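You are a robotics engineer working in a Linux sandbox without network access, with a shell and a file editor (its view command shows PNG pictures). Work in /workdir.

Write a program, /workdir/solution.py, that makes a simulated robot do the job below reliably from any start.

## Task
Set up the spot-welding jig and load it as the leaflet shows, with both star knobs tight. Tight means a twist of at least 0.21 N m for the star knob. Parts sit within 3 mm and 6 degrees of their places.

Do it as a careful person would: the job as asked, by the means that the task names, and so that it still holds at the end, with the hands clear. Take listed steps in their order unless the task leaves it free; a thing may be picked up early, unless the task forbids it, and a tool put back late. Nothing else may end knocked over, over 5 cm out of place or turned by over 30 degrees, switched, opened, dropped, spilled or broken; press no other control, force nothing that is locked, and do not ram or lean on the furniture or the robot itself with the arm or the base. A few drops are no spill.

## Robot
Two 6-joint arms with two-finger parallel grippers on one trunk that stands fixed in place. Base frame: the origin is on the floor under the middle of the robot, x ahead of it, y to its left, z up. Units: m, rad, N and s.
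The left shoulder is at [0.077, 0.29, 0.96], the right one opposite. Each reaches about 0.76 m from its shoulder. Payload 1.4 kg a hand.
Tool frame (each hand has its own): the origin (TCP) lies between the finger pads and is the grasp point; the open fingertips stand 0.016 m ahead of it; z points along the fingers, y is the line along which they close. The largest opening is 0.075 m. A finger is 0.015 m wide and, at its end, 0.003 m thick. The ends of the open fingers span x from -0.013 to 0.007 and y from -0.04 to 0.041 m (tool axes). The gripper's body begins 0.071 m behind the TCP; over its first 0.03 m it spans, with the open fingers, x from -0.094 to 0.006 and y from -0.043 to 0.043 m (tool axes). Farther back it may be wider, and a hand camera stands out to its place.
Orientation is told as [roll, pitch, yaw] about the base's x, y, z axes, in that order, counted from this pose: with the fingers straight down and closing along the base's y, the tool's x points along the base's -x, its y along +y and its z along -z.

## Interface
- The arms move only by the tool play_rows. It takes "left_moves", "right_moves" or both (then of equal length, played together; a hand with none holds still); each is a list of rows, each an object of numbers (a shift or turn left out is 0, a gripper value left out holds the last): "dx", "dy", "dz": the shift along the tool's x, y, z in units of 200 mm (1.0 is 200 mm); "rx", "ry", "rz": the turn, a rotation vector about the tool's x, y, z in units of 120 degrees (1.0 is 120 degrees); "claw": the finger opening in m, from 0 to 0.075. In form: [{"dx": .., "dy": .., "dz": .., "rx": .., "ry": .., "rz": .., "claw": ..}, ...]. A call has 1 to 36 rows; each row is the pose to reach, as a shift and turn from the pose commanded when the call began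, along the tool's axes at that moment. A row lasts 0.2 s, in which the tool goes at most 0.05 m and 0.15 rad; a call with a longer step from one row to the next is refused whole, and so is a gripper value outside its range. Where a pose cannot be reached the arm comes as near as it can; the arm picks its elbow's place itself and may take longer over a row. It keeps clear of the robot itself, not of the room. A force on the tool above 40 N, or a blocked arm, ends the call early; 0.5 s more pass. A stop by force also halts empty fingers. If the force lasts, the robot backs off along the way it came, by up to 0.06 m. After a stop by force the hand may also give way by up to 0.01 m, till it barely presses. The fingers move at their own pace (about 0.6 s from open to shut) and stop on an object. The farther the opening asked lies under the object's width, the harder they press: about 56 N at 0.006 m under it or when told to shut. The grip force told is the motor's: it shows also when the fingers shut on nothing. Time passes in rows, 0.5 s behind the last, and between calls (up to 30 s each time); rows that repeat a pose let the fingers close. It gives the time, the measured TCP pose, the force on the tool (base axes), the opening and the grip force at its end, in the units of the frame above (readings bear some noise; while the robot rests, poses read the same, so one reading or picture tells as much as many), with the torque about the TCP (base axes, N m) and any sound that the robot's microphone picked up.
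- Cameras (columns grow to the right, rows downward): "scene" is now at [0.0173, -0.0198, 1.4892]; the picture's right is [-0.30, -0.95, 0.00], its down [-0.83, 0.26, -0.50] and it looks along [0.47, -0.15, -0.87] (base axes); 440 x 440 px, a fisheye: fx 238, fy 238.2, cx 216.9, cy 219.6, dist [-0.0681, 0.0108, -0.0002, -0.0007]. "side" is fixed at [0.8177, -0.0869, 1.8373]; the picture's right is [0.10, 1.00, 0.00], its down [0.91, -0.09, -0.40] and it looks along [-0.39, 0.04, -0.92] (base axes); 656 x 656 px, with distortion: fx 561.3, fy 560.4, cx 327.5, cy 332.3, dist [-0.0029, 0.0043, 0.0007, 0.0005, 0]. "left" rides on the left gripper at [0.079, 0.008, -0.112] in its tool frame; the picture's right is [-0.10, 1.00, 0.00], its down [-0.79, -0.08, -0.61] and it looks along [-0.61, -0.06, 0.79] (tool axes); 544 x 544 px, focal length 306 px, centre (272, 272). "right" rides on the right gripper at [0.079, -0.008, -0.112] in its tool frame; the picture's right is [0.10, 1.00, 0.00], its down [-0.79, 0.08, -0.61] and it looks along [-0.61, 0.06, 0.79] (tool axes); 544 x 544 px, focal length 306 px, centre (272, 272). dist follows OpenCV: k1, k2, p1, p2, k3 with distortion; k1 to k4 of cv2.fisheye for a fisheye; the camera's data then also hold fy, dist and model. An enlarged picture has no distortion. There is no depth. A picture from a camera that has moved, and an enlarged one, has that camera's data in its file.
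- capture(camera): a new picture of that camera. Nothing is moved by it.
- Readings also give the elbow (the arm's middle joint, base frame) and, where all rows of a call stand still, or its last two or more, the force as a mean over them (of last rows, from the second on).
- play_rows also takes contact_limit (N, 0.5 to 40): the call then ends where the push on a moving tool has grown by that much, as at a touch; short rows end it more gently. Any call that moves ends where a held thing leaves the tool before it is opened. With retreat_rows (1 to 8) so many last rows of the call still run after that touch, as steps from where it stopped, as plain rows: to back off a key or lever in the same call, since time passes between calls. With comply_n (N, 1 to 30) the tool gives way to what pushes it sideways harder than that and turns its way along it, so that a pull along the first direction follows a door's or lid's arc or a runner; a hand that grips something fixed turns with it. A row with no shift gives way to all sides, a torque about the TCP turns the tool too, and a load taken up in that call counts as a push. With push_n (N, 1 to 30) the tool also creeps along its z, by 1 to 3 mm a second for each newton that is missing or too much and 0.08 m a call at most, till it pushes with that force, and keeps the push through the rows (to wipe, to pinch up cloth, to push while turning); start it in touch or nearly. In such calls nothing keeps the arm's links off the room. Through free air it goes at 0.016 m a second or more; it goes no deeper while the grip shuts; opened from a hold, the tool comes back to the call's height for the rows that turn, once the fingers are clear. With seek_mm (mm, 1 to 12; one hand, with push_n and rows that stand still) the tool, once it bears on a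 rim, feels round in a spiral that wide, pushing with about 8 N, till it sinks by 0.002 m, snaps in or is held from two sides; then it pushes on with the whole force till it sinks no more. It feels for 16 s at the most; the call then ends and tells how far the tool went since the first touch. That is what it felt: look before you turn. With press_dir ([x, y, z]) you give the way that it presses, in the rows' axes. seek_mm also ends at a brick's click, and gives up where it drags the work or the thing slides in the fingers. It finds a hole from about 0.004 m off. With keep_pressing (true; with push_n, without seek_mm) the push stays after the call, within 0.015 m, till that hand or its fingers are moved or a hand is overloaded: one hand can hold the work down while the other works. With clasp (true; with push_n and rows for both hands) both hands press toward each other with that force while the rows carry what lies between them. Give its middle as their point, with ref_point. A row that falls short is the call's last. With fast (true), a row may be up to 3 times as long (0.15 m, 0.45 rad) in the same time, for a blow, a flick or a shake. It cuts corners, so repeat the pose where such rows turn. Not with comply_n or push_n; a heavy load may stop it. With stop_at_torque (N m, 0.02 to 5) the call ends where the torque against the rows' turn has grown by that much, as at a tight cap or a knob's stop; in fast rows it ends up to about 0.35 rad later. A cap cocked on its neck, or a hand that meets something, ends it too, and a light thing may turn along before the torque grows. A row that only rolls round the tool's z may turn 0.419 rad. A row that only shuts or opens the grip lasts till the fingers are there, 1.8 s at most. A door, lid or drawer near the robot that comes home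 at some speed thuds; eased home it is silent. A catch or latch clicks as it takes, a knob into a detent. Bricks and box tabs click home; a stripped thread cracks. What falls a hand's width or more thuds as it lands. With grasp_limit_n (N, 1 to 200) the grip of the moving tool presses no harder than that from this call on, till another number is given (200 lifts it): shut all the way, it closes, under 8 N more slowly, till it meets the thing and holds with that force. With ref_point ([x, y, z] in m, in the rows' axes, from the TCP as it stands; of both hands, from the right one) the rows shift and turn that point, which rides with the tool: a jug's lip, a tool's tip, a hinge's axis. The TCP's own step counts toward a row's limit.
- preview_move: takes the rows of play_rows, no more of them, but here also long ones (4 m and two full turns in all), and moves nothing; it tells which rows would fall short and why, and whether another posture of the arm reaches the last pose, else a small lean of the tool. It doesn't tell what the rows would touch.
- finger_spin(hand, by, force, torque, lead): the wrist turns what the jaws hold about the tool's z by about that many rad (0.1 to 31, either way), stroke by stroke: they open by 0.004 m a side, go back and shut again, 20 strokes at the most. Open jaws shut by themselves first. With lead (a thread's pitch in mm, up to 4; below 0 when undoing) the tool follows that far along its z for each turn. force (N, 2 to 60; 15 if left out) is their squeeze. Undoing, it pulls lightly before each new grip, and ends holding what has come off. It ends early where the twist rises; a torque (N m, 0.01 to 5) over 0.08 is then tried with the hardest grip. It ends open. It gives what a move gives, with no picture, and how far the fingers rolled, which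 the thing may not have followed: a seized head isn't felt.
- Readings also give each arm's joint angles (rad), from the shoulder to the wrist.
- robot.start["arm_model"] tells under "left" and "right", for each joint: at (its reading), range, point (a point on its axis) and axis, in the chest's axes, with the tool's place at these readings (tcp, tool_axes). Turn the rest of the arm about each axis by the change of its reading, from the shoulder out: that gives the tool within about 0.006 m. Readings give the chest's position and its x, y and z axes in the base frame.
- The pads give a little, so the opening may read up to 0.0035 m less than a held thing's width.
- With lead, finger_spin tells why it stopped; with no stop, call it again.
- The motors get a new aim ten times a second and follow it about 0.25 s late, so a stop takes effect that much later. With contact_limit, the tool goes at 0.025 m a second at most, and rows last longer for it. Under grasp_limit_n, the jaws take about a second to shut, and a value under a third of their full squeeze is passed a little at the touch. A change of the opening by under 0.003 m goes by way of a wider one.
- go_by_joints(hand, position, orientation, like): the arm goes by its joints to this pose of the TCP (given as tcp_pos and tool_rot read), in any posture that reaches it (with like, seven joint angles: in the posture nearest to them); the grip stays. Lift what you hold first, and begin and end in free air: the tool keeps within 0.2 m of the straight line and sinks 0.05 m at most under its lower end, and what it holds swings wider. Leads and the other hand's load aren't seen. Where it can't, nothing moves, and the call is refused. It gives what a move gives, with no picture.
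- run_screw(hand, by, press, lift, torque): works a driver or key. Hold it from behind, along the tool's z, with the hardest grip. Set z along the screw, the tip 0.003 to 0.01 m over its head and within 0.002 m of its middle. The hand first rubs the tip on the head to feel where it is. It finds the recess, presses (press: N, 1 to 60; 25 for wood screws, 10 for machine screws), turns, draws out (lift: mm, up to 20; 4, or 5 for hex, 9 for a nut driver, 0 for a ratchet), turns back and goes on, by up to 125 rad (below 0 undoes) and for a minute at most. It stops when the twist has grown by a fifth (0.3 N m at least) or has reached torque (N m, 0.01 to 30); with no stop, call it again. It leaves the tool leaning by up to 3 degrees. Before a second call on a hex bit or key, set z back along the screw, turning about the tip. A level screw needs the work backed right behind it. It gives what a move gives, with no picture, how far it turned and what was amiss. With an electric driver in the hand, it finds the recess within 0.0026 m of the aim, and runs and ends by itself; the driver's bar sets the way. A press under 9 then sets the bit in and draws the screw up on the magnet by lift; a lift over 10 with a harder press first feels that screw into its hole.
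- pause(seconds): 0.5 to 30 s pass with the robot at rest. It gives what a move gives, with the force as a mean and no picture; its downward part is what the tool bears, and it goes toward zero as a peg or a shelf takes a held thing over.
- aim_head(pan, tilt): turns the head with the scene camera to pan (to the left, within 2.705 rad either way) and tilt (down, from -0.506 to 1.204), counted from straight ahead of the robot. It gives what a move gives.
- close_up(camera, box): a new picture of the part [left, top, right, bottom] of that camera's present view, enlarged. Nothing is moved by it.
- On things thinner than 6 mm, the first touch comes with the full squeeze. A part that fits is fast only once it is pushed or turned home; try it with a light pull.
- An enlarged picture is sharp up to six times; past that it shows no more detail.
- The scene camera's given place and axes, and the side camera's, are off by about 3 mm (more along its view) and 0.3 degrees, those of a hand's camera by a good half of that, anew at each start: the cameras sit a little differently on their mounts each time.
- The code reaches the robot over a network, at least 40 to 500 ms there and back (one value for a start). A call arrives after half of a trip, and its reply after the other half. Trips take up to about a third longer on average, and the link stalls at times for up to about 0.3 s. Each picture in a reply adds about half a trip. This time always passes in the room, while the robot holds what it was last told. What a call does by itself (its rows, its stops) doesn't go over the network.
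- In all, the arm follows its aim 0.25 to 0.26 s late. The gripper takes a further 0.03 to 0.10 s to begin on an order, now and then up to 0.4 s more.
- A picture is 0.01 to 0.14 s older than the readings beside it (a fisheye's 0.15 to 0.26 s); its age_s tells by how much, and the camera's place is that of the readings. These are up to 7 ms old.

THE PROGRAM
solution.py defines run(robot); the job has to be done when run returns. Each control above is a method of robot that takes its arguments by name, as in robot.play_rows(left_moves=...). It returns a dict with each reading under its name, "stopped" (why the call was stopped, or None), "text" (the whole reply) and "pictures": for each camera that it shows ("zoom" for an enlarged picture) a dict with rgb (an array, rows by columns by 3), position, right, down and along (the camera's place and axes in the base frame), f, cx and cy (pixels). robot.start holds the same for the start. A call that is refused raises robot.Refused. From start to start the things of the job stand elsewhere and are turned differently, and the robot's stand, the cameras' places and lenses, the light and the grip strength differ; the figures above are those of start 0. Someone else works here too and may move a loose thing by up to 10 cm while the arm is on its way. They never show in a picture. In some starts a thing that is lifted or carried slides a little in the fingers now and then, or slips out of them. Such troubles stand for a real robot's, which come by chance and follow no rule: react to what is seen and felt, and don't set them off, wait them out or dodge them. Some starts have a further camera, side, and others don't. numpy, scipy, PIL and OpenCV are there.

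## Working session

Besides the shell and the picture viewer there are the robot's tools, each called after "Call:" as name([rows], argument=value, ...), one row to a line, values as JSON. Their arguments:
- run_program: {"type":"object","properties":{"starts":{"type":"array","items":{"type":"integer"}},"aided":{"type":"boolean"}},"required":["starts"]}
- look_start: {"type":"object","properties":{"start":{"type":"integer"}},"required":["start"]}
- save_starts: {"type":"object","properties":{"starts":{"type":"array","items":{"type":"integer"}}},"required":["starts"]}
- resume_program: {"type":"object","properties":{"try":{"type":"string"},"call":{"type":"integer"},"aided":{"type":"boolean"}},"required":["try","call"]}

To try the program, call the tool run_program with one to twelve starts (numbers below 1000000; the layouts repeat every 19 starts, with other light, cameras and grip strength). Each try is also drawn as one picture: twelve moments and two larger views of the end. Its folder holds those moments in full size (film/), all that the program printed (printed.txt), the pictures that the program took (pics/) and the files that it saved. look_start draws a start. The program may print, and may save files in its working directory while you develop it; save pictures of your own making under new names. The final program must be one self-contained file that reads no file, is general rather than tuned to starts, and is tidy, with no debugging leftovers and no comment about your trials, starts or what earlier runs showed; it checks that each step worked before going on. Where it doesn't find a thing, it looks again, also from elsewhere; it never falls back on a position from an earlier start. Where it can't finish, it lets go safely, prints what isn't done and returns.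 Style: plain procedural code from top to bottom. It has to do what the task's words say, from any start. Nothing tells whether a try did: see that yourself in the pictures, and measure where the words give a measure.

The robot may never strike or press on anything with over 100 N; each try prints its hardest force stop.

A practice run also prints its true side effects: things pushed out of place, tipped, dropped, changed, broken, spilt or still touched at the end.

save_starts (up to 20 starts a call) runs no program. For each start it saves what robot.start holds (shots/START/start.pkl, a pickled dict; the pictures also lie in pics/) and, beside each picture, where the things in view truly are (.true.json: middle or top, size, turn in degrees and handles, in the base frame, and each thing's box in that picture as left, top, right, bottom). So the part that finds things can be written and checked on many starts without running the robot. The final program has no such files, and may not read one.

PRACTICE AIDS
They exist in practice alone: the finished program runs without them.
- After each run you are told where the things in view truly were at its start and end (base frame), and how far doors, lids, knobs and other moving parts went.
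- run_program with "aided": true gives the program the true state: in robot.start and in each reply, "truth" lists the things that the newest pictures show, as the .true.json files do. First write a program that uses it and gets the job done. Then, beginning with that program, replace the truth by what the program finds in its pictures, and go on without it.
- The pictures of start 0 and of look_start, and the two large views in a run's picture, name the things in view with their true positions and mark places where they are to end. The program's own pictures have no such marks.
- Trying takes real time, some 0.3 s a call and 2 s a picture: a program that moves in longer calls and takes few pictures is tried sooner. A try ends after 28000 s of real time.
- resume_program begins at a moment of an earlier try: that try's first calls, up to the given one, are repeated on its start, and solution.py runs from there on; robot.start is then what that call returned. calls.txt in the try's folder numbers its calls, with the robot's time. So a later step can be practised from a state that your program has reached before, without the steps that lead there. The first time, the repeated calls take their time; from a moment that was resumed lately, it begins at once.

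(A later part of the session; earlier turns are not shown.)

```bash
cd /workdir; cat src/p4_arm.py src/p5_survey.py
```

```text
# ---------------------------------------------------------------- the arms
# Joints, alike for both arms: swing, shoulder, elbow, wrist pitch, wrist yaw, roll.

DOWN = frame(R=np.diag([-1.0, 1.0, -1.0]))
STRETCH = 5
FRICTION = np.array([2.5, 11, 2.5, 2.5, 5, 4]) * 1e-3
BACK_OFF = np.array([13, 32, 18, 18, 19, 18]) * 1e-3


def make_arm(name, start):
    """Link lengths and joint ranges, taken from the robot's own description."""
    model = start["arm_model"][name]
    side = 1 if name == "left" else -1
    points = np.array(model["point"])[[0, 1, 3, 4, 5, 6]] + start["chest position"]
    at, limits = np.array(model["at"])[[0, 1, 3, 4, 5, 6]], np.array(model["range"])[[0, 1, 3, 4, 5, 6]]
    axis = np.array(model["axis"][5])
    wrist = points[4] - axis * ((points[4] - points[5]) @ axis)
    upper, fore = points[2] - points[1], points[3] - points[2]
    rise = [np.arctan2(v[2], v @ np.cross(model["axis"][1], Z)) for v in (upper, fore)]
    tcp = np.array(model["tool_axes"]) @ (np.array(model["tcp"]) + start["chest position"] - wrist)
    limits = np.sort((limits - [[0], [0], [0], [0], [np.pi / 2], [0]]) * [[-side], [1], [1], [1], [side], [side]])
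    arm = Record(name=name, side=side, base=np.r_[points[0, :2], points[1, 2]], tcp=tcp, limits=limits,
                 links=(norm(points[1, :2] - points[0, :2]), norm(upper), norm(fore), norm(wrist - points[3])),
                 bend=at[2] - rise[0] + rise[1], errors=np.zeros(len(ERROR_SIGMA)), sightings=[],
                 parked=False, astray=False, lead=np.zeros(6), sag=np.zeros(6))
    arm.aim = reading(arm)
    arm.mount = inv(arm.aim) @ camera_pose(start["pictures"][name])
    return arm


def forward(arm, q):
    q = np.asarray(q, float)
    rises = (0 * q[..., 0], np.pi / 2 - q[..., 1], np.pi / 2 + arm.bend - q[..., 1:3].sum(-1),
             np.pi / 2 - q[..., 1:4].sum(-1))
    out = sum(length * np.cos(a) for length, a in zip(arm.links, rises))
    up = sum(length * np.sin(a) for length, a in zip(arm.links, rises))
    return (frame(arm.base) @ turn(Z, q[..., 0]) @ frame(np.stack([out, 0 * out, up], -1))
            @ turn(Y, q[..., 1:4].sum(-1) - np.pi) @ turn(X, q[..., 4]) @ turn(Z, q[..., 5]) @ DOWN @ frame(arm.tcp))


def solve(arm, T):
    """Joint angles for tool poses, and their slack: how far they stay from the joints' limits, or STRETCH
    times how far from full stretch. Below 0, the pose is out of reach."""
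    wrist = T[..., :3, 3] - T[..., :3, :3] @ arm.tcp - arm.base
    swing = np.arctan2(wrist[..., 1], wrist[..., 0])
    c, s = np.cos(swing), np.sin(swing)
    zx, zy, zz = (T[..., i, 2] for i in range(3))
    pitch = np.arctan2(-(c * zx + s * zy), -zz)
    yaw = np.arcsin(np.clip(c * zy - s * zx, -1, 1))
    roll = np.arctan2(s * T[..., 0, 0] - c * T[..., 1, 0], c * T[..., 1, 1] - s * T[..., 0, 1])
    stub, upper, fore, last = arm.links
    out = norm(wrist[..., :2]) - stub + last * np.sin(pitch)
    up = wrist[..., 2] + last * np.cos(pitch)
    span = np.hypot(out, up)
    fold = np.arccos(np.clip((span ** 2 - upper ** 2 - fore ** 2) / (2 * upper * fore), -1, 1))
    shoulder = np.pi / 2 - np.arctan2(up, out) - np.arctan2(fore * np.sin(fold), upper + fore * np.cos(fold))
    q = np.stack([swing, shoulder, fold + arm.bend, pitch + np.pi - shoulder - fold - arm.bend, yaw, roll], -1)
    slack = np.minimum(q - arm.limits[:, 0], arm.limits[:, 1] - q).min(-1)
    return q, np.minimum(slack, (upper + fore - span) * STRETCH)


def tool_pose(position, yaw, pitch):
    """Fingers closing level; pitch leans them away from the camera's side."""
    return frame(position) @ turn(Z, yaw) @ turn(Y, -np.asarray(pitch)) @ DOWN


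def reading(arm):
    R = Rotation.from_euler("xyz", job.reply[arm.name + "_tool_rot"]).as_matrix()
    return frame(job.reply[arm.name + "_tcp_pos"], R) @ DOWN


def finger_gap(arm):
    return job.reply[arm.name + "_finger_gap"]


# What the readings miss: joint offsets, sag under gravity, the arm's seat, the camera's mount.
ERROR_SIGMA = np.r_[10, 10, 8, 50, 30, 50, 6, 4, 10, 6, 15, 5, 7, 5, 12, 0.1, [1.2] * 3, [3] * 3] * 1e-3


def joint_errors(q, errors):
    upper, fore, hand = np.sin(q[..., 1]), np.sin(q[..., 1:3].sum(-1) - 0.24), np.sin(q[..., 1:4].sum(-1))
    sag = np.stack([0 * upper, (upper + 0.7 * fore - 1.3) * errors[6], (fore - 0.9) * errors[7],
                    hand * errors[8], np.sin(q[..., 4]) * errors[9], 0 * upper], -1)
    return errors[:6] + sag


def seat(arm, errors):
    return frame(arm.base) @ nudge(errors[10:16]) @ frame(-arm.base)


def true_pose(arm, q, errors):
    return seat(arm, errors) @ forward(arm, q + joint_errors(q, errors))


def where(arm):
    """The tool's true pose, as well as the calibration tells it."""
    return true_pose(arm, joints_now(arm), arm.errors)


def joints_for(arm, T):
    """The joint readings at which the tool truly has this pose, and the least slack, read or true."""
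    q, slack = solve(arm, inv(seat(arm, arm.errors)) @ T)
    q = q - joint_errors(q, arm.errors)
    read = np.minimum(q - arm.limits[:, 0], arm.limits[:, 1] - q).min(-1)
    return q, np.min([slack, read, solve(arm, T)[1]], 0)


def inward(arm, poses):
    return unit((arm.base - poses[..., :3, 3]) * (1, 1, 0))


def over(arm, T, heights):
    """Poses at these heights over T, drawn toward the shoulder where the arm would be too stretched."""
    poses = frame(np.multiply.outer(heights, Z)) @ T
    least = np.minimum(joints_for(arm, T)[1], 0.04) + np.minimum(heights, 0.04) / 2
    for _ in range(3):
        lack = np.clip(least - joints_for(arm, poses)[1], 0, 0.15) / STRETCH
        poses = frame(inward(arm, poses) * lack[..., None]) @ poses
    return poses


def mount(arm, errors):
    return frame(errors[16:19]) @ arm.mount @ frame(R=rot(errors[19:22]))


def call(name, **arguments):
    reply = getattr(job.robot, name)(**arguments)
    if "time" in reply and "left_tcp_pos" in reply:
        job.reply = reply
    return reply


def play(arm, joints, claw=None, **options):
    """Runs the arm through these joint angles, a row or more for each; False if it was stopped."""
    arm.parked = False
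    joints = np.clip(joints, arm.limits[:, 0] + 0.004, arm.limits[:, 1] - 0.004)
    poses = forward(arm, [q for a, b in zip([aimed(arm), *joints], joints) for q in joint_path(arm, a, b, 0.045, 0.14)])
    for first in range(0, len(poses), 36):
        chunk = poses[first:first + 36]
        steps = offset(inv(arm.aim) @ chunk, np.eye(4)) / np.r_[[0.2] * 3, [120 * DEG] * 3]
        rows = [dict(zip(("dx", "dy", "dz", "rx", "ry", "rz"), step.tolist())) for step in steps]
        for row in rows if claw is not None else ():
            row["claw"] = float(claw)
        reply = call("play_rows", **{arm.name + "_moves": rows}, **options)
        arm.aim = chunk[-1]
        if reply["stopped"] or "out of reach" in reply["text"] or "push_n" in options:
            arm.aim, arm.astray = reading(arm), True
            return False
    return True


def regain(arm):
    """After a stop, the pose last commanded is known only roughly: this commands a known one."""
    if arm.astray:
        names = [arm.name + reading for reading in ("_tcp_pos", "_tool_rot", "_joint angles")]
        aim, (position, orientation, like) = reading(arm), (list(job.reply[name]) for name in names)
        try:
            call("go_by_joints", hand=arm.name, position=position, orientation=orientation, like=like)
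            arm.aim, arm.astray = aim, False
        except job.robot.Refused:
            arm.aim = reading(arm)


def aimed(arm):
    return solve(arm, arm.aim)[0]


def joints_now(arm):
    return solve(arm, reading(arm))[0]


def joint_path(arm, start, end, step=0.04, angle=0.125):
    """Joint angles along a straight joint move, each pose near enough to the one before."""
    fine = np.linspace(start, end, 41)
    poses = forward(arm, fine)
    d = offset(poses[1:], poses[:-1])
    way = np.r_[0, np.cumsum(np.maximum(norm(d[:, :3]) / step, norm(d[:, 3:]) / angle) + 1e-6)]
    stops = np.linspace(0, way[-1], int(np.ceil(way[-1])) + 1)[1:]
    return list(np.stack([np.interp(stops, way, column) for column in fine.T], -1))


def upright_path(arm, T, start, end, step):
    """Joint angles that carry the tool from one height over the pose T to another."""
    heights = np.linspace(start, end, int(abs(end - start) / step) + 2)[1:]
    return list(joints_for(arm, over(arm, T, heights))[0] + arm.lead + arm.sag)


def run_in(arm, T, start):
    """Joint angles that bring each joint to T from the side that it leaves when the tool sinks.

    So friction holds each joint back by a known amount, which the aim makes up for.
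    """
    q, above = joints_for(arm, over(arm, T, np.array([0, 3 * MM])))[0]
    arm.lead = FRICTION * np.sign(q - above)
    path = [q + arm.lead + arm.sag + (above - q - BACK_OFF * np.sign(q - above)) * share
            for share in (1, 0.55, 0.25, 0.08, 0)]
    return joint_path(arm, start, path[0], 0.015, 0.08) + path


def settle(arm, T, tolerance, tries=3):
    """Brings the tool to rest at T, and learns from each miss how the load pulls the arm off."""
    for _ in range(tries):
        path = run_in(arm, T, aimed(arm))
        if not play(arm, path + path[-1:]):
            return False
        miss = offset(T, where(arm))
        arm.sag = (arm.sag + 0.5 * (joints_for(arm, T)[0] - joints_now(arm))).clip(-0.04, 0.04)
        if max(norm(miss[:2]), abs(miss[2]) / 2) < tolerance:
            break
    return True


def set_fingers(arm, gap, rows=4):
    return play(arm, [aimed(arm)] * rows, claw=gap)


def hand_view(arm):
    """A picture from the hand's camera, placed by the calibration."""
    picture = call("capture", camera=arm.name)["pictures"][arm.name]
    q = solve(arm, camera_pose(picture) @ inv(arm.mount))[0]
    tool = true_pose(arm, q, arm.errors)
    view = make_view(picture, tool @ mount(arm, arm.errors), placed(gripper_solids(finger_gap(arm)), tool))
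    view.q, view.tool = q, tool
    return view


def note_sighting(arm, view, fit):
    """Keeps where the camera truly was, going by a fit of the jig about the tool's point."""
    spread = np.linalg.inv(fit.info + np.eye(6)) / 2 + np.diag(doubt(0.5, 0.5, 0.09, 0.09) ** 2)
    if joints_for(arm, view.tool)[1] > 0.07:
        arm.sightings.append((view.q, job.plate @ inv(fit.T) @ view.T, np.linalg.inv(np.linalg.cholesky(spread))))


def calibrate(arm):
    """Fits the arm's errors to its sightings of the jig."""
    q, cameras, weights = (np.array(column) for column in zip(*arm.sightings))

    def misfit(errors):
        d = offset(true_pose(arm, q, errors) @ mount(arm, errors) @ inv(arm.mount), cameras @ inv(arm.mount))
        return (weights @ d[..., None])[..., 0]

    for _ in range(3):
        r = misfit(arm.errors)
        trust = np.minimum(1, 5 / (norm(r)[:, None] + 1e-9)) ** 0.5
        J = np.array([(trust * (misfit(arm.errors + d) - r)).ravel() for d in np.diag(ERROR_SIGMA * 1e-3)]).T * 1e3
        gradient = J.T @ (trust * r).ravel() + arm.errors / ERROR_SIGMA
        arm.errors = arm.errors - ERROR_SIGMA * np.linalg.solve(J.T @ J + np.eye(len(gradient)), gradient)


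# ---------------------------------------------------------------- finding the things on the table

COUNTS = {"holder": 1, "panel": 1, "channel": 2, "strap": 2, "gold": 4, "copper": 2, "black": 2, "knob": 2}
ON_SIDE = turn(Y, np.pi / 2)
RESTS = {kind: [np.eye(4)] + [ON_SIDE] * (kind in POSTS) for kind in COUNTS}
CELL = 2 * MM
MAP_SIZE = np.array([500, 1000])
MAP_CORNER = np.array([0.0, -1.0])
TALL = 0.3


def stitched(tiles, f=700.0, size=(1700, 440)):
    """One picture from enlarged parts of a view, which differ in exposure."""
    total, weights = np.zeros(size[::-1] + (3,), np.float32), np.full(size[::-1] + (1,), 1e-9, np.float32)
    for tile in tiles:
        s = f / tile["f"]
        M = np.c_[np.eye(2) * s, (np.array(size) - 1) / 2 - s * (np.array([tile["cx"], tile["cy"]]) - 0.5)]
        image = cv2.warpAffine(tile["rgb"].astype(np.float32), M, size, None, cv2.INTER_CUBIC, cv2.BORDER_REPLICATE)
        weight = cv2.warpAffine(np.float32(np.outer(*map(np.hanning, tile["rgb"].shape[:2]))), M, size)[..., None]
        both = (np.minimum(weight, weights) > 1e-4)[..., 0]
        if both.any():
            image *= np.median((total[both] / weights[both] + 1) / (image[both].clip(0) + 1), 0)
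        total, weights = total + image * weight, weights + weight
    return {"rgb": (total / weights).clip(0, 255), "f": f, "cx": size[0] / 2, "cy": size[1] / 2}


def overview():
    """The head's view of the whole table, with both arms out of the way."""
    for arm in job.arms:
        park(arm)
    lens, tiles = job.lens, []
    for middle in (0.3, -0.3, 0.9, -0.9):
        a = np.arctan(middle + np.array([-0.318, 0.318]))
        left, right = (lens["cx"] + lens["f"] * a * np.polyval(np.r_[lens["dist"][::-1], 1], a * a)).tolist()
        box = [left, lens["cy"] - 25, right, lens["cy"] + 25]
        tiles.append(call("close_up", camera="scene", box=box)["pictures"]["zoom"])
    return make_view(stitched(tiles), job.levelling @ camera_pose(tiles[0]))


def find_plate(view):
    """Finds the jig's plate, and turns the head camera's frame so that the plate is level in it."""
    grid = patch(np.arange(0.3, 0.8, 0.008), np.arange(-0.45, 0.45, 0.008), np.arange(-30, 31, 3) * DEG)
    for height, yaw in [(z, a) for a in (0, 60 * DEG, -60 * DEG) for z in (0.76, 0.72, 0.8)]:
        poses = frame(grid * (1, 1, 0) + Z * height) @ turn(Z, grid[:, 2] + yaw)
        face = PLATE.edges[PLATE.edges[:, 2] == 0]
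        score = np.concatenate([match(face, chunk, view, 4, 100) for chunk in np.array_split(poses, 40)])
        found = []
        for _ in range(4):
            best = score.argmax()
            score[norm(grid[:, :2] - grid[best, :2]) < 0.03] = -1
            found.append(search(PLATE, poses[best], view, poses[best], doubt(6, 10, 0, 2), (3, 2, 1, 1)))
        T = max(found, key=lambda pair: pair[1])[0]
        fit = refine([(PLATE, np.eye(4))], T, [view], T, doubt(10, 10, 0.35, 3))
        if fit.share > 0.8:
            job.plate = frame(fit.T[:3, 3]) @ turn(Z, heading(fit.T))
            job.table = job.plate[2, 3] - PLATE_THICKNESS
            job.levelling = job.plate @ inv(fit.T)
            view.T = job.levelling @ view.T
            return True
    return False


def colour_maps(view):
    """How much each pixel looks like each kind of thing, judged against the table's wood."""
    logs = np.log(cv2.GaussianBlur(view.rgb.astype(np.float32), (0, 0), 0.7) + 12)
    around = apply(job.plate, patch(np.arange(-20, 21), np.arange(-50, 51), 0) * 0.01 - Z * PLATE_THICKNESS)
    col, row = np.rint(project(view, around)).clip(0, view.size - 1).astype(int).T
    warm = logs[row, col][logs[row, col, 0] - logs[row, col, 2] > 0.3]
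    logs -= np.median(warm if len(warm) else logs[row, col], 0)
    red, blue, light = logs[..., 0] - logs[..., 1], logs[..., 2] - logs[..., 1], logs[..., 1]
    depth, hue = np.hypot(red, blue), np.arctan2(blue, red) / DEG
    vivid = np.clip((depth - 0.08) / 0.1, 0, 1)
    gold, copper, strap, cool = (vivid * ((hue > a) & (hue < b)) for a, b in ((-150, -54), (-54, -3), (-3, 72), (78, 170)))
    grey = cool * (depth < 0.6)
    dark = (light < -1.1) & (depth < 0.6) & (gold + copper + strap < 0.9)
    return {"wood": (depth < 0.16) & (light > -0.8), "holder": cool - grey, "gold": gold, "copper": copper,
            "strap": strap * (depth > 0.22), "black": np.maximum(grey * (light < -0.25), dark),
            "knob": np.maximum(grey * (light < 0.05), dark), "panel": grey * (light > -0.6), "channel": grey * (light > -1.3)}


def things(parts):
    return [(PLATE, job.plate)] + [(part.shape, part.T) for part in parts]


def solids_of(items):
    return [faces for sh, T in items for faces in placed(sh.solids, T)]


def centre_of(sh, T):
    return apply(T, Z * sh.middle)


def resting(sh, rest, x, y, yaw, level):
    """The pose of a thing that rests on this level, with its middle over x, y."""
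    T = rest @ frame(-Z * sh.middle)
    return frame((x, y, level - apply(T, sh.corners)[:, 2].min())) @ turn(Z, yaw) @ T


def paint(image, pixels, value):
    outer = cv2.convexHull(np.rint(pixels.clip(-5000, 5000) * 8).astype(np.int32))
    cv2.fillConvexPoly(image, outer, value, cv2.LINE_8, 3)


def disc(radius):
    return cv2.getStructuringElement(cv2.MORPH_ELLIPSE, (2 * round(radius) + 1,) * 2)


def silhouettes(view, items, grow):
    mask = np.zeros(view.size[::-1], np.uint8)
    for sh, T in items:
        for hull in sh.hulls:
            paint(mask, project(view, apply(T, hull)), 1)
    return cv2.dilate(mask, disc(grow))


def cell(points):
    """Row and column of the map's cells under these points."""
    index = np.rint((points[..., :2] - MAP_CORNER) / CELL).clip(0, MAP_SIZE - 1).astype(int)
    return index[..., 0], index[..., 1]


def flattened(view, mask):
    """What the picture's mask tells of each cell of the map, at the table's level."""
    cells = np.float32([(0, 0), (0, 499), (999, 0), (999, 499)])
    pixels = project(view, np.c_[cells[:, ::-1] * CELL + MAP_CORNER, [job.table] * 4])
    M = cv2.getPerspectiveTransform(pixels.astype(np.float32), cells)
    return cv2.warpPerspective(mask.astype(np.uint8), M, (1000, 500), flags=cv2.INTER_NEAREST)


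def map_table(view, colours, parts):
    """Maps the table's top, and the heights of whatever isn't one of the known things."""
    wood = cv2.morphologyEx(flattened(view, colours["wood"]), cv2.MORPH_OPEN, disc(2))
    known = flattened(view, silhouettes(view, things(parts), 4))
    labels = cv2.connectedComponents(wood | known)[1]
    top = np.zeros_like(wood)
    paint(top, np.argwhere((labels == labels[cell(job.plate[:3, 3])]) & (wood > 0))[:, ::-1], 1)
    other, inner, middle = 1 - (wood | known), cv2.erode(top, disc(4)), cell(job.plate[:3, 3])[0]
    other[:middle] &= inner[:middle]
    bulk = cv2.dilate(cv2.morphologyEx(other, cv2.MORPH_OPEN, disc(42)), disc(25)) & other
    bulk = cv2.morphologyEx(bulk, cv2.MORPH_OPEN, disc(12)) & inner
    beside = 1 - cv2.dilate(top, disc(40))
    beside[:top.any(1).argmax()] = 0
    job.top = inner - bulk
    other = cv2.morphologyEx(other & inner, cv2.MORPH_OPEN, disc(3))
    job.strange = np.maximum(other * 0.06, (bulk | beside) * TALL).astype(np.float32)


def examine(kind, T, view, colour, hidden, sigma):
    """Fits one thing near the pose T, and rates the fit from 0 to about 1."""
    sh = SHAPES[kind]
    pivot = frame(centre_of(sh, T))
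    T = search(sh, T, view, pivot, sigma, (2, 1, 1), hidden, 200, colour)[0]
    fit = refine([(sh, np.eye(4))], T, [view], pivot, sigma, hidden=hidden, reaches=(2, 2))
    edges = match(outline(sh, fit.T, view, hidden), fit.T[None], view, 1)[0]
    inside = tint(sh, fit.T[None], view, colour, hidden)[0]
    mask = silhouettes(view, [(sh, fit.T)], 2)
    ring = cv2.dilate(mask, disc(3)) > mask
    spill = (colour[ring] > 0.95).sum() / (ring.sum() + 1)
    fit.kind = kind
    fit.rating = (1.5 * edges + 0.5) * fit.share * min(inside + 0.3, 1) * min(fit.count / 50, 1) * (1 - min(2 * spill, 0.3))
    return fit


def candidates(kind, view, colour, items, most):
    """Fits of this kind of thing at the places where its colour shows and nothing known explains it."""
    sh, hidden = SHAPES[kind], solids_of(items)
    colour = colour * (1 - silhouettes(view, items, 2))
    size, length = np.sort(np.ptp(sh.corners[:, :2], axis=0))
    span = size * view.f / norm(view.T[:3, 3] - job.plate[:3, 3])
    blurred = cv2.GaussianBlur(colour.astype(np.float32), (0, 0), min(0.35 * span, 20))
    peaks = np.argwhere((blurred > 0.2) & (blurred == cv2.dilate(blurred, np.ones((9, 9)))))
    spots = on_level(view, peaks[np.argsort(-blurred[tuple(peaks.T)]), ::-1], job.table + sh.middle)
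    shrinks = np.maximum(np.rint(span / 25 * np.array([1.5, 1])), (2, 1)).clip(1, 4).tolist()
    fits, tried = [], []
    for spot in spots[job.top[cell(spots)] > 0]:
        if len(tried) == most or any(norm(spot - other) < 0.4 * size for other in tried):
            continue
        tried.append(spot)
        for rest in RESTS[kind]:
            turns = sh.turns if rest[2, 2] > 0.5 else 1
            level = resting(sh, rest, 0, 0, 0, job.table)[2, 3] + (rest[:3, 2] * sh.middle)[2]
            spot = on_level(view, project(view, spot[None]), level)[0]
            starts = [search(sh, resting(sh, rest, *spot[:2], yaw, job.table), view, frame(spot),
                             doubt(max(length / MM / 7, 5), 0, 0, 8 * (turns > 0)), shrinks, hidden, 150, colour)
                      for yaw in (np.arange(0, 359 / turns, 20) * DEG if turns else [0])]
            for T, _ in sorted(starts, key=lambda pair: -pair[1])[:4]:
                fits.append(examine(kind, T, view, colour, hidden, doubt(2, 0, 0, 5 * (turns > 0))))
    return fits


def overlaps(fit, part):
    points = apply(fit.T, np.vstack([SHAPES[fit.kind].skin * 0.8, Z * SHAPES[fit.kind].middle]))
    faces = planes(apply(part.T, part.shape.corners))
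    return ((points @ faces[:, :3].T + faces[:, 3]).max(1) < MM).mean() > 0.15


def lacking():
    return [kind for kind in COUNTS if sum(part.kind == kind for part in job.parts) < COUNTS[kind]]


def detect(view, colours):
    """Adds to the list of parts those that are lacking and show in this view."""
    for group in (["holder"], ["panel"], ["strap"], ["gold", "copper"], ["black", "knob"], ["channel"]):
        if not set(group) & set(lacking()):
            continue
        fits = [fit for kind in group for fit in candidates(kind, view, colours[kind], things(job.parts), COUNTS[kind] + 4)]
        new = []
        for fit in sorted(fits, key=lambda fit: -fit.rating):
            if fit.rating > 0.55 and not any(overlaps(fit, part) for part in new):
                new.append(Record(kind=fit.kind, shape=SHAPES[fit.kind], T=fit.T, seated=False, rating=fit.rating))
                if fit.kind in lacking():
                    job.parts.append(new[-1])


def survey():
    """Follows the loose parts in a new overview, finds those that have gone, and maps the table."""
    view = overview()
    colours = colour_maps(view)
    for part in [part for part in job.parts if not part.seated]:
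        others = things([other for other in job.parts if other is not part])
        colour = colours[part.kind] * (1 - silhouettes(view, others, 2) * (1 - silhouettes(view, [(part.shape, part.T)], 0)))
        fit = examine(part.kind, part.T, view, colour, solids_of(others), doubt(2, 0, 0, 2 * turnable(part)))
        if fit.rating > 0.7 * part.rating:
            part.T, part.rating = fit.T, fit.rating
        else:
            job.parts.remove(part)
    if lacking():
        map_table(view, colours, job.parts)
        detect(view, colours)
    map_table(view, colours, job.parts)


def turnable(part):
    """Whether a turn about the upright changes how the part looks."""
    return part.shape.turns > 0 or abs(part.T[2, 2]) < 0.7
```

```bash
cd /workdir; cat src/p6_plan.py
```

```text
# ---------------------------------------------------------------- planning grasps and hops

HOVER = 45 * MM
FINGER_ROOM = 6.5 * MM
SWEEP = 45 * DEG
PITCHES = (-45, -40, -30, -20, -10, 0, 10, 20, 27, 34, 40, 44, 47, 50, 53, 56)


def finger_skin(gap):
    points = []
    for z in (16.5, 12, 7, 1, -6, -14, -23, -33, -45, -58):
        far, near = -3 - 0.72 * (16.5 - z), min(8 - z / 8, 8.5)
        ys = gap / MM / 2 + np.array([0, 3.5 + max(0, 6 - z) / 3])
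        points.append(patch(np.linspace(far, near, int((near - far) / 8) + 2), np.r_[ys, -ys], z))
    return np.vstack(points) * MM


def body_skin(arm, gap):
    half = max(45, gap / MM / 2 + 28)
    rail = patch(np.linspace(-94, 8, 6), np.linspace(-half, half, 6), (-69, -95))
    motor = drum(-44, 0, [(38, -125), (38, -160), (45, -200), (45, -240)], 10)
    camera = apply(arm.mount, patch((-18, 0, 18), (-18, 0, 18), (-45, -28, -10)) * MM)
    return np.vstack([rail * MM, motor * MM, camera])


def map_heights(parts):
    """The heights over the table, widened by several margins."""
    heights = np.zeros(MAP_SIZE, np.float32)
    hulls = [apply(T, hull) for sh, T in things(parts) for hull in sh.hulls]
    for points in sorted(hulls, key=lambda points: points[:, 2].max()):
        paint(heights, ((points[:, :2] - MAP_CORNER) / CELL)[:, ::-1], points[:, 2].max() - job.table)
    heights = np.maximum(heights, job.strange)
    heights[:72, 350:650] = heights[:80, 410:590] = 2 * TALL
    for arm in job.arms:
        cv2.circle(heights, [int(i) for i in cell(arm.base)[::-1]], 45, 2 * TALL, -1)
    job.heights = {margin: cv2.dilate(heights, disc(margin / 2)) for margin in (2, 6, 10, 20)}


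def clearance(poses, points, margin):
    """For each pose, the least height of these points over what lies within the margin."""
    world = apply(poses.astype(np.float32), points.astype(np.float32))
    return (world[..., 2] - job.heights[margin][cell(world)]).min(-1) - job.table


def tip_depth(pitch):
    return (16.5 * np.cos(pitch) + (6 if pitch > 0 else -3) * np.sin(pitch)) * MM


def grasps_of(kind):
    """Ways to hold a part: the tool's pose on it, the opening, and ways to come at it aslant.

    A part that is taken aslant tips over to the pads as they close.
    """
    if kind in POSTS:
        return [Record(G=tool_pose(Z * 28 * MM, 0, a * DEG) @ frame(-Z * 8 * MM), width=25 * MM, cost=2 * (-70 < a < -5), slants=[])
                for a in PITCHES + (-120, -110, -90, -70, -60, 70, 90, 110, 120, 130)]
    faces = {"knob": [(0, 31, 4, 18, 0)], "strap": [(0, 26, 2.5, 12, 14)], "panel": [(0, 26, 4, 19.3, 0)],
             "channel": [(0, 35, 3, 21.6, 20), (16.9, 1.2, 7, 21.6, 42), (-16.9, 1.2, 7, 21.6, 42)]}[kind]
    along = {"knob": (0, -5), "strap": (-12, 12, -30, 30), "panel": (0, -25, 25), "channel": (0, -25, 25, -48, 48)}[kind]
    grasps = []
    for x, (y, width, floor, top, most) in [(x, face) for x in along for face in faces]:
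        for pitch, flip in [(a * DEG, flip) for a in PITCHES[2:] for flip in (0, np.pi)[:1 + (kind == "strap")]]:
            height = floor * MM + tip_depth(pitch)
            back = (height - (floor + top) / 2 * MM - 2 * MM) * np.tan(pitch) * np.cos(flip)
            G = tool_pose((x * MM - back, y * MM, height), flip, pitch)
            grasp = Record(G=G, width=width * MM, cost=(width < 5) + (x / 40) ** 2 + abs(x) / 5 * (kind == "knob"), slants=[])
            for a in np.linspace(0, most, 4)[1:] * DEG if most else ():
                low = 2 + 6.5 * np.sin(a)
                span = width * np.cos(a) + (top - low) * np.sin(a)
                for side in (-1, 1):
                    tips = (0, y + side * (span * np.cos(a) - width) / 2, low + span * np.sin(a) / 2)
                    tip = frame(np.array(tips) * MM) @ turn(X, side * a) @ frame(np.array((0, -y, -floor)) * MM)
                    grasp.slants.append((tip @ G, span * MM, 0.5 + a / (20 * DEG)))
            grasps.append(grasp)
    return grasps


def pose_costs(arm, poses, gap, spare=0.0, rise=0.005):
    """How awkward each of these tool poses is; infinite where it is out of reach or touches something."""
    cost = np.full(len(poses), np.inf)
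    ok = np.flatnonzero(poses[:, 2, 2] < -0.5)
    slack = np.minimum(*(joints_for(arm, lifted(poses[ok], h))[1] for h in (0, rise)))
    ok, slack = ok[slack > 0.02 + spare], slack[slack > 0.02 + spare]
    fingers, body = finger_skin(gap), body_skin(arm, gap)
    for points, margin, least in ((body, 10, 4 * MM), (fingers, 2, 0.8 * MM)):
        free = clearance(poses[ok], points, margin) > least + spare / 10 * (margin > 2)
        ok, slack = ok[free], slack[free]
    cost[ok] = ((np.arccos(-poses[ok, 2, 2].clip(-1, 1)) / (35 * DEG)) ** 2 + 0.12 / slack.clip(0.02)
                + 1.5 * (clearance(poses[ok], fingers, 6) < 0.8 * MM) + (clearance(poses[ok], body, 20) < 12 * MM))
    for name, T in job.failures:
        miss = np.abs(poses[ok] - T)
        cost[ok] += 3 * (name == arm.name) * (miss[:, :3, 3].max(1) < 0.025) * (miss[:, :3, :3].max((1, 2)) < 0.3)
    return cost


def likenesses(part, final):
    """The turns about its own axis that make no odds to a part."""
    turns = 24 if part.kind in POSTS or final and part.kind == "knob" else part.shape.turns
    return turn(Z, np.arange(turns) * 2 * np.pi / turns)


def holding_costs(arm, kind, poses, G, gap, spare, final):
    """The same for a tool that holds a part at these poses. On the jig, it has to come straight down,
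    and to be free to turn a knob both ways."""
    cost = pose_costs(arm, poses @ G, gap, spare, 0.03 if final else 0.005)
    for a in (-SWEEP, SWEEP) if final and kind == "knob" else ():
        ok = np.isfinite(cost)
        cost[ok] = np.maximum(cost[ok], pose_costs(arm, poses[ok] @ turn(Z, a) @ G, gap, spare))
    return cost


def holds(part, places, picking=False, spare=0.0, final=False):
    """For each place of the part and each way to hold it: the least cost, and how to have it."""
    poses = places[:, None] @ likenesses(part, final)
    costs, ways = [], []
    for arm in job.arms:
        for grasp in GRASPS[part.kind]:
            options = [(grasp.G, grasp.width, 0)] + grasp.slants * picking
            level = np.abs((poses @ grasp.G)[..., 2, 1]) < 0.13
            cost = np.full((len(options),) + level.shape, np.inf)
            for i, (G, span, extra) in enumerate(options):
                cost[i][level] = holding_costs(arm, part.kind, poses[level], G, span + 2 * FINGER_ROOM, spare, final)
                cost[i] += extra + grasp.cost / 2
            cost = cost.transpose(1, 0, 2).reshape(len(places), -1)
            costs.append(cost.min(1))
            ways.append((arm, grasp, options, cost.argmin(1)))
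    return Record(poses=poses, costs=np.array(costs).T, ways=ways)


def chosen(table, place, way):
    arm, grasp, options, best = table.ways[way]
    option, likeness = divmod(best[place], table.poses.shape[1])
    G, span, _ = options[option]
    return Record(arm=arm, grasp=grasp, T=table.poses[place, likeness], G=G, gap=span + 2 * FINGER_ROOM)


def free_places(part, most=24):
    """Poses in which the part could be set down on free table, spread over the arms' reach."""
    sh = part.shape
    room = cv2.distanceTransform(job.top & (job.heights[2] == 0), cv2.DIST_L2, 3) * CELL
    grid = patch(np.arange(0.25, 0.6, 0.015), np.arange(-0.6, 0.61, 0.015), job.table)
    grid = grid[(room[cell(grid)] > np.ptp(sh.corners[:, :2], axis=0).min() / 2 + 0.02)
                & (np.min([norm(grid[:, :2] - arm.base[:2]) for arm in job.arms], 0) < 0.52)]
    merit = np.minimum(room[cell(grid)], 0.07) - 0.1 * norm(grid - job.plate[:3, 3])
    places = []
    for _ in range(min(most, len(grid))):
        spot = grid[merit.argmax()]
        merit[norm(grid - spot) < 0.05] -= 1
        for rest in RESTS[part.kind][:1 if part.T[2, 2] > 0.7 else None]:
            turns = sh.turns if rest[2, 2] > 0.5 else 1
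            for yaw in np.arange(0, 359 / turns, 30) * DEG if turns else [0]:
                T = resting(sh, rest, *spot[:2], yaw, job.table)
                if room[cell(apply(T, np.vstack([sh.skin, sh.corners])))].min() > 0.018:
                    places.append(T)
    return np.array(places).reshape(-1, 4, 4)


def plan_hop(part, goals, staged):
    """The first hop of the cheapest way for the part to one of the goals, or None."""
    map_heights(job.parts)
    start = holds(part, part.T[None], picking=True)
    if np.isinf(start.costs).all():
        return None
    map_heights([other for other in job.parts if other is not part])
    tables = [(holds(part, goals, final=True), np.zeros(len(goals)))]
    places = free_places(part) if staged else []
    if len(places):
        stage = holds(part, places, spare=0.06)
        onward, ahead = tables[0][0].costs.min(0), np.full(len(places), np.inf)
        for _ in range(3):
            ahead = np.minimum(ahead, (stage.costs + onward).min(1) + 3 + 2 * norm(places[:, :3, 3] - job.plate[:3, 3]))
            onward = np.minimum(onward, (stage.costs + ahead[:, None]).min(0))
        tables.append((stage, ahead))
    totals = [start.costs[0] + table.costs + ahead[:, None] for table, ahead in tables]
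    best = int(np.argmin([total.min() for total in totals]))
    place, way = np.unravel_index(totals[best].argmin(), totals[best].shape)
    if np.isinf(totals[best].min()):
        return None
    return Record(part=part, pick=chosen(start, 0, way), put=chosen(tables[best][0], place, way),
                  final=best == 0, cost=totals[best].min())


GRASPS = {kind: grasps_of(kind) for kind in COUNTS if kind != "holder"}
```

```bash
cd /workdir; cat src/p7_act.py
```

```text
# ---------------------------------------------------------------- moving the arms over the table

def travel(arm, T, load=(), claw=None):
    """Goes to T, passing close over whatever is in the way, and round what is tall."""
    regain(arm)
    gap = max(finger_gap(arm), claw or 0)
    points = np.vstack([body_skin(arm, gap), finger_skin(gap)[::3], np.reshape(load, (-1, 3))])
    start, end = joints_now(arm), joints_for(arm, T)[0]
    straight = true_pose(arm, np.array([start] + joint_path(arm, start, end, 0.025, 0.1)), arm.errors)
    index = np.arange(len(straight))
    apart = np.maximum(np.abs(index[:, None] - index) - 1, 0)
    bulge = np.clip(np.minimum(index, index[::-1]) / 3, 0, 1)[:, None] * inward(arm, straight)
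    ways = []
    for pull in (0, 0.03, 0.06, 0.1, -0.04):
        poses = frame(pull * bulge) @ straight
        need = (0.028 - clearance(poses, points, 20)).clip(0, 0.12)
        lift = (need - 0.012 * apart).max(1)
        q = joints_for(arm, over(arm, poses, lift))[0].clip(arm.limits[:, 0] + 0.02, arm.limits[:, 1] - 0.02)
        tight = (0.012 - clearance(true_pose(arm, q, arm.errors), points, 10)).clip(0, 0.03)
        ways.append((lift.mean() + abs(pull) / 4 + 20 * tight.sum(), q + arm.sag))
    q = min(ways, key=lambda way: way[0])[1]
    path = joint_path(arm, aimed(arm), q[0], 0.02) + list(q) + q[-1:].tolist() + joint_path(arm, q[-1], end + arm.sag, 0.02)
    return play(arm, path + path[-1:] * 2, claw)


def park(arm):
    """Swings the arm aside, out of the head's view and the other arm's way."""
    a = 85 * DEG * arm.side
    T = tool_pose(arm.base * (1, 1, 0) + (0.22 * np.cos(a), 0.22 * np.sin(a), 0.99), a, 0.0)
    for _ in range(3):
        if arm.parked:
            return
        arm.parked = travel(arm, T) if job.heights else play(arm, [solve(arm, T)[0]])
        if arm.sightings:
            calibrate(arm)


def sight_jig(arm, view, load=()):
    """The jig's pose as the hand's camera sees it, or None."""
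    pins = [part for part in job.parts if part.seated and part.kind in POSTS]
    others = [part for part in job.parts if part not in pins and part is not job.held]
    hidden = solids_of(things(others)[1:] + list(load))
    items = [(sh, inv(job.plate) @ T) for sh, T in things(pins)]
    wrist, rough = frame(apply(view.tool, -arm.tcp)), len(arm.sightings) < 2
    for wide in (1, 1, 1.5) if rough else (0.15, 0.4):
        start = search(PLATE, job.plate, view, wrist, doubt(12, 10, 2.5, 2.5) * wide, (10, 7, 5, 3, 2)[0 if wide > 0.3 else 3:],
                       hidden + solids_of(things(pins)[1:]), 4000 if rough else 600)[0]
        fit = refine(items, job.plate, [view], frame(view.tool[:3, 3]), doubt(12, 10, 2.5, 2.5) * wide, start, hidden)
        if fit.share > 0.7 and fit.count > 60:
            note_sighting(arm, view, fit)
            return fit.T
    return None


def learn_arm(arm):
    """Calibrates an arm by looking at the plate from several postures."""
    spread = RANDOM.uniform((-0.3, -0.4, 0.13, -2.3, -0.5), (0.15, 0.4, 0.2, 2.3, 0.8), (6000, 5))
    poses = tool_pose(job.plate[:3, 3] + spread[:, :3], spread[:, 3], spread[:, 4])
    q, slack = solve(arm, poses)
    seen = apply(inv(poses @ arm.mount), apply(job.plate, PLATE.edges[::20, :3]))
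    u, v = seen[..., 0] / np.abs(seen[..., 2]), seen[..., 1] / np.abs(seen[..., 2])
    shown = ((np.abs(u) < 0.8) & (v > -0.8) & (v < -0.1) & (seen[..., 2] > 0) & (seen[..., 2] < 0.36)).mean(1)
    good = (slack > 0.17) & (shown > 0.4) & (poses[:, 0, 3] > 0.25)
    good[good] = clearance(poses[good], np.vstack([body_skin(arm, 0.075), finger_skin(0.075)]) * 1.25, 20) > 0.035
    poses, q, novelty = poses[good], q[good] * (2, 2, 1, 1, 1.5, 0.7), shown[good]
    for _ in range(9):
        if len(arm.sightings) >= 5 or not good.any():
            break
        i = novelty.argmax()
        novelty = np.minimum(norm(q - q[i]), novelty if arm.sightings else np.inf)
        if travel(arm, poses[i], claw=0.075) and sight_jig(arm, hand_view(arm)) is not None:
            calibrate(arm)
    return len(arm.sightings) >= 3


# ---------------------------------------------------------------- taking and setting down a part

def scenery(part):
    return solids_of(things([other for other in job.parts if other is not part]))


def best_fit(part, view, pivot, guesses, hidden=()):
    """Fits the part near each of the guesses (a pose and its doubt); a later one has to explain clearly more."""
    best, most = None, 0
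    for T, sigma in guesses:
        start = search(part.shape, T, view, pivot, sigma, (8, 5, 3, 2)[int(sigma[:3].max() < 5 * MM):], hidden, 800)[0]
        for begin in (T, start):
            fit = refine([(part.shape, np.eye(4))], T, [view], pivot, sigma, begin, hidden)
            if fit.share > 0.62 and fit.count > 25 and fit.share ** 2 * fit.count > 1.08 * most:
                best, most = fit.T, fit.share ** 2 * fit.count
    return best


def look_at(arm, part, T):
    """The pose of a resting part, fitted near T in a new picture of the hand's camera; None if it isn't there."""
    tilt = 0.4 if np.abs(T[2, :3]).max() > 0.999 else 3
    guesses = [(T, doubt(3 * wide, 1.5 * wide, tilt, 2.5 * turnable(part))) for wide in (1, 3)]
    return best_fit(part, hand_view(arm), frame(centre_of(part.shape, T)), guesses, scenery(part))


def in_hand(part, view, *helds):
    """The part's pose in the tool's frame, fitted near the poses held, allowing for a slide; None if it is gone."""
    firm, slid = (np.r_[np.array(s[:3]) * MM, np.array(s[3:]) * DEG] for s in ((1.5, 1, 1.2, 0.8, 1, 0.8), (5, 1.5, 6, 2, 7, 2)))
    T = best_fit(part, view, view.tool, [(view.tool @ held, sigma) for sigma in (firm, slid) for held in helds])
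    return None if T is None else inv(view.tool) @ T


def gripping(arm, grasp):
    return grasp.width - 6 * MM < finger_gap(arm) < grasp.width + 6 * MM


def let_go(arm, gap):
    """Stops pressing, opens the fingers and rises clear of the part."""
    arm.sag, job.held = np.zeros(6), None
    play(arm, joint_path(arm, aimed(arm), joints_now(arm), 0.01))
    set_fingers(arm, gap)
    T = where(arm)
    arm.lead = FRICTION * np.sign(joints_for(arm, lifted(T, 3 * MM))[0] - joints_for(arm, T)[0])
    path = upright_path(arm, T, 0, 0.015, 0.005) + upright_path(arm, T, 0.015, HOVER, 0.015)
    play(arm, path + path[-1:] * 2)


def approach(pick, part):
    """Brings the open hand over the part, guided by its camera; gives the part's pose, or None."""
    arm, T = pick.arm, pick.T
    if not travel(arm, over(arm, T @ pick.G, HOVER), claw=pick.gap):
        return None
    for _ in range(4):
        seen = look_at(arm, part, T)
        if seen is not None:
            shift, T = norm(offset(seen @ pick.G, T @ pick.G)[:3]), seen
            if norm(offset(T, pick.T)[:3]) > 25 * MM or joints_for(arm, T @ pick.G)[1] < 0:
                break
            if shift < 4 * MM:
                return T
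        if not settle(arm, over(arm, T @ pick.G, HOVER - 8 * MM), 0.01):
            break
    return None


def take(pick, part):
    """Grips the part and lifts it; gives its pose in the tool's frame, or None."""
    arm, part.T = pick.arm, pick.T
    T = approach(pick, part)
    if T is None:
        return None
    tool = T @ pick.G
    path = run_in(arm, over(arm, tool, 30 * MM), aimed(arm)) + upright_path(arm, tool, 30 * MM, 1 * MM, 4 * MM)
    if play(arm, path + path[-1:]) and offset(where(arm), tool)[2] < 6 * MM:
        if norm(offset(where(arm), tool)[:3]) > 2.5 * MM:
            settle(arm, tool, 2 * MM, 2)
        set_fingers(arm, 0, 5)
        if gripping(arm, pick.grasp):
            job.held, tool = part, where(arm)
            missed = offset(inv(tool) @ T, inv(pick.G))
            helds = [frame(missed[:3] * (1, 0, 1)) @ inv(pick.grasp.G)] + [inv(tool) @ T] * (pick.G is not pick.grasp.G)
            path = upright_path(arm, tool, 0, 0.02, 0.005) + upright_path(arm, tool, 0.02, HOVER, 0.01)
            if play(arm, path + path[-1:]) and gripping(arm, pick.grasp):
                held = in_hand(part, hand_view(arm), *helds)
                if held is not None:
                    return held
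                play(arm, upright_path(arm, tool, HOVER, 2 * MM, 0.008))
    let_go(arm, pick.gap)
    return None


def best_put(hop, held, places, final):
    """Of these places and their likenesses, the one that the part as it is held can best be put to."""
    poses = (places[:, None] @ likenesses(hop.part, final)).reshape(-1, 4, 4)
    cost = holding_costs(hop.pick.arm, hop.part.kind, lifted(poses, 2 * MM), inv(held), hop.put.gap, -0.015, final)
    return poses[cost.argmin()] if np.isfinite(cost).any() else None


def press_home(arm, tool, depth):
    """Lowers the part over its pins or into its hole, feeling around if it doesn't go down."""
    if not settle(arm, lifted(tool, depth + 4 * MM), 0.9 * MM if depth else 3 * MM):
        return False
    path = upright_path(arm, tool, depth + 4 * MM, max(depth - 5 * MM, 0), 1.5 * MM)
    path += upright_path(arm, tool, max(depth - 5 * MM, 0), -3 * MM, 3 * MM)
    play(arm, path + path[-1:])
    if depth and offset(where(arm), tool)[2] > min(2.5 * MM, depth / 2):
        play(arm, [aimed(arm)] * 2, push_n=8, seek_mm=6, press_dir=(-arm.aim[2, :3]).tolist())
    return offset(where(arm), tool)[2] < (3 if depth else 6) * MM


def put(hop, held, goal, depth):
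    """Carries the part to the goal and sets it there, still in the grip.

    Gives the pose held, None if the part is lost, and the goal as the hand saw it, None if it was missed.
    """
    arm, part, target = hop.pick.arm, hop.part, goal
    travel(arm, over(arm, goal @ inv(held), depth + 22 * MM), apply(held, part.shape.edges[::3, :3]))
    presses = 0
    for _ in range(6):
        if not gripping(arm, hop.pick.grasp) or presses == 3:
            break
        tool = target @ inv(held)
        if arm.astray:
            play(arm, joints_for(arm, over(arm, where(arm), np.array([0.005, 0.015, 0.015])))[0])
            regain(arm)
        settle(arm, over(arm, tool, depth + 14 * MM), 2.5 * MM, 2)
        view = hand_view(arm)
        seen = in_hand(part, view, held)
        if seen is None:
            continue
        held = seen
        jig = sight_jig(arm, view, [(part.shape, view.tool @ held)]) if depth else None
        target = target if jig is None else jig @ inv(job.plate) @ goal
        change = offset(target @ inv(held), tool)
        if norm(change[:3]) < 4 * MM and norm(change[3:]) < 2.5 * DEG:
            presses += 1
            if press_home(arm, target @ inv(held), depth) and gripping(arm, hop.pick.grasp):
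                return held, target
    return held if gripping(arm, hop.pick.grasp) else None, None


# ---------------------------------------------------------------- the knobs

THREAD = 1.25 * MM
TWIST = 0.35


def arc(arm, axis, G, start, end, sink=0.0):
    """Joint angles that turn the tool about the upright axis, and lower it by sink on the way."""
    share = np.linspace(0, 1, int(abs(end - start) / 0.12) + 2)[1:]
    poses = frame(-sink * share[:, None] * Z) @ axis @ turn(Z, start + (end - start) * share) @ G
    return list(joints_for(arm, poses)[0] + arm.sag)


def screw_down(arm, axis, G):
    """Turns the knob down its stud, stroke by stroke, till the twist rises; True if it did."""
    gap = 48 * MM
    angles = np.arange(-180, 181, 5) * DEG
    free = np.isfinite(pose_costs(arm, axis @ turn(Z, angles) @ G, gap, 0.01))
    high = angles[36 + np.r_[free[36:], False].argmin() - 1]
    low = angles[36 - np.r_[free[36::-1], False].argmin() + 1]
    stroke = np.clip((high - low + 0.01) // (60 * DEG), 1, 3) * 60 * DEG
    end = min((high + low - stroke) / 2, -SWEEP)
    start, sink = 0, THREAD * stroke / (2 * np.pi)
    for _ in range(int(12 * MM / sink)):
        regain(arm)
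        if not play(arm, arc(arm, lifted(axis, -2 * MM), G, start, end, sink), stop_at_torque=TWIST):
            return True
        axis, start = lifted(axis, -sink), end + stroke
        path = arc(arm, axis, G, end, start)
        play(arm, [aimed(arm)] * 3 + path + path[-1:], gap)
        set_fingers(arm, 0, 1)
    return False


# ---------------------------------------------------------------- the job

def slot(x, y, z, yaw=0):
    return frame(np.array((x, y, z)) * MM) @ turn(Z, yaw * DEG)


# The leaflet's steps: kind of part, its places on the plate, and how deep it goes over its guide.
STEPS = [("gold", [slot(x, y, -14) for x in (-50, 50) for y in (-50, 50)], 14 * MM),
         ("copper", [slot(0, y, -14) for y in (-50, 50)], 14 * MM),
         ("black", [slot(0, y, -14) for y in (-100, 100)], 14 * MM),
         ("panel", [slot(0, 0, 28)], 14 * MM),
         ("channel", [slot(0, y, 29.2) for y in (-50, 50)], 13 * MM),
         ("strap", [slot(0, 133 * s, 29.2, 90 * s) for s in (-1, 1)], 22.5 * MM),
         ("knob", [slot(0, 136 * s, 49) for s in (-1, 1)], 2.6 * MM)]


def carry_out(hop, depth):
    """Makes one hop. A part that won't go onto the jig is set down on the table instead."""
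    arm, part = hop.pick.arm, hop.part
    map_heights(job.parts)
    held = take(hop.pick, part)
    if held is None:
        job.failures.append((arm.name, hop.pick.T @ hop.pick.G))
        return
    map_heights([other for other in job.parts if other is not part])
    final, reached = hop.final, None
    goal = best_put(hop, held, hop.put.T[None], final)
    if goal is not None:
        held, reached = put(hop, held, goal, depth * final)
    if held is not None and reached is None:
        job.failures.append((arm.name, hop.put.T @ hop.put.G))
        goal, final = best_put(hop, held, np.vstack([free_places(part), part.T[None]]), False), False
        goal = part.T if goal is None else goal
        held, reached = put(hop, held, goal, 0)
    if reached is not None and final and part.kind == "knob":
        screw_down(arm, reached, inv(held))
        goal = lifted(goal, -7.8 * MM)
    let_go(arm, hop.put.gap)
    if reached is not None:
        part.T = goal
        T = look_at(arm, part, goal) if final else None
        part.seated = T is not None and norm(offset(T, goal)[:3]) < 5 * MM
    map_heights(job.parts)


def open_slots(kind, slots):
    seated = [part.T for part in job.parts if part.kind == kind and part.seated]
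    return [T for T in job.plate @ np.array(slots) if all(norm(offset(T, other)[:2]) > 0.01 for other in seated)]


def do_step(kind, slots, depth):
    idle = 0
    for _ in range(6 * len(slots) + 4):
        goals = np.array(open_slots(kind, slots))
        if len(goals) == 0 or idle == 3:
            break
        loose = [part for part in job.parts if part.kind == kind and not part.seated]
        hops = [hop for hop in (plan_hop(part, goals, False) for part in loose) if hop]
        if min([hop.cost for hop in hops] + [np.inf]) > 6:
            hops = [hop for hop in (plan_hop(part, goals, True) for part in loose) if hop]
        idle = 0 if hops else idle + 1
        if hops:
            hop = min(hops, key=lambda hop: hop.cost)
            map_heights(job.parts)
            if learn_arm(hop.pick.arm):
                carry_out(hop, depth)
        survey()
    return not open_slots(kind, slots)


def work():
    for kind, slots, depth in STEPS:
        if not do_step(kind, slots, depth):
            print("Not done from this step on:", kind)
            return


def run(robot):
    job.robot, job.reply = robot, robot.start
    job.lens = {key: robot.start["pictures"]["scene"][key] for key in ("f", "cx", "cy", "dist")}
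    job.parts, job.failures, job.held, job.heights, job.levelling = [], [], None, {}, np.eye(4)
    job.arms = [make_arm(name, robot.start) for name in ("left", "right")]
    call("aim_head", pan=0.0, tilt=1.035)
    if not find_plate(overview()):
        print("Nothing is done: the jig's plate was not found.")
        return
    survey()
    work()
```

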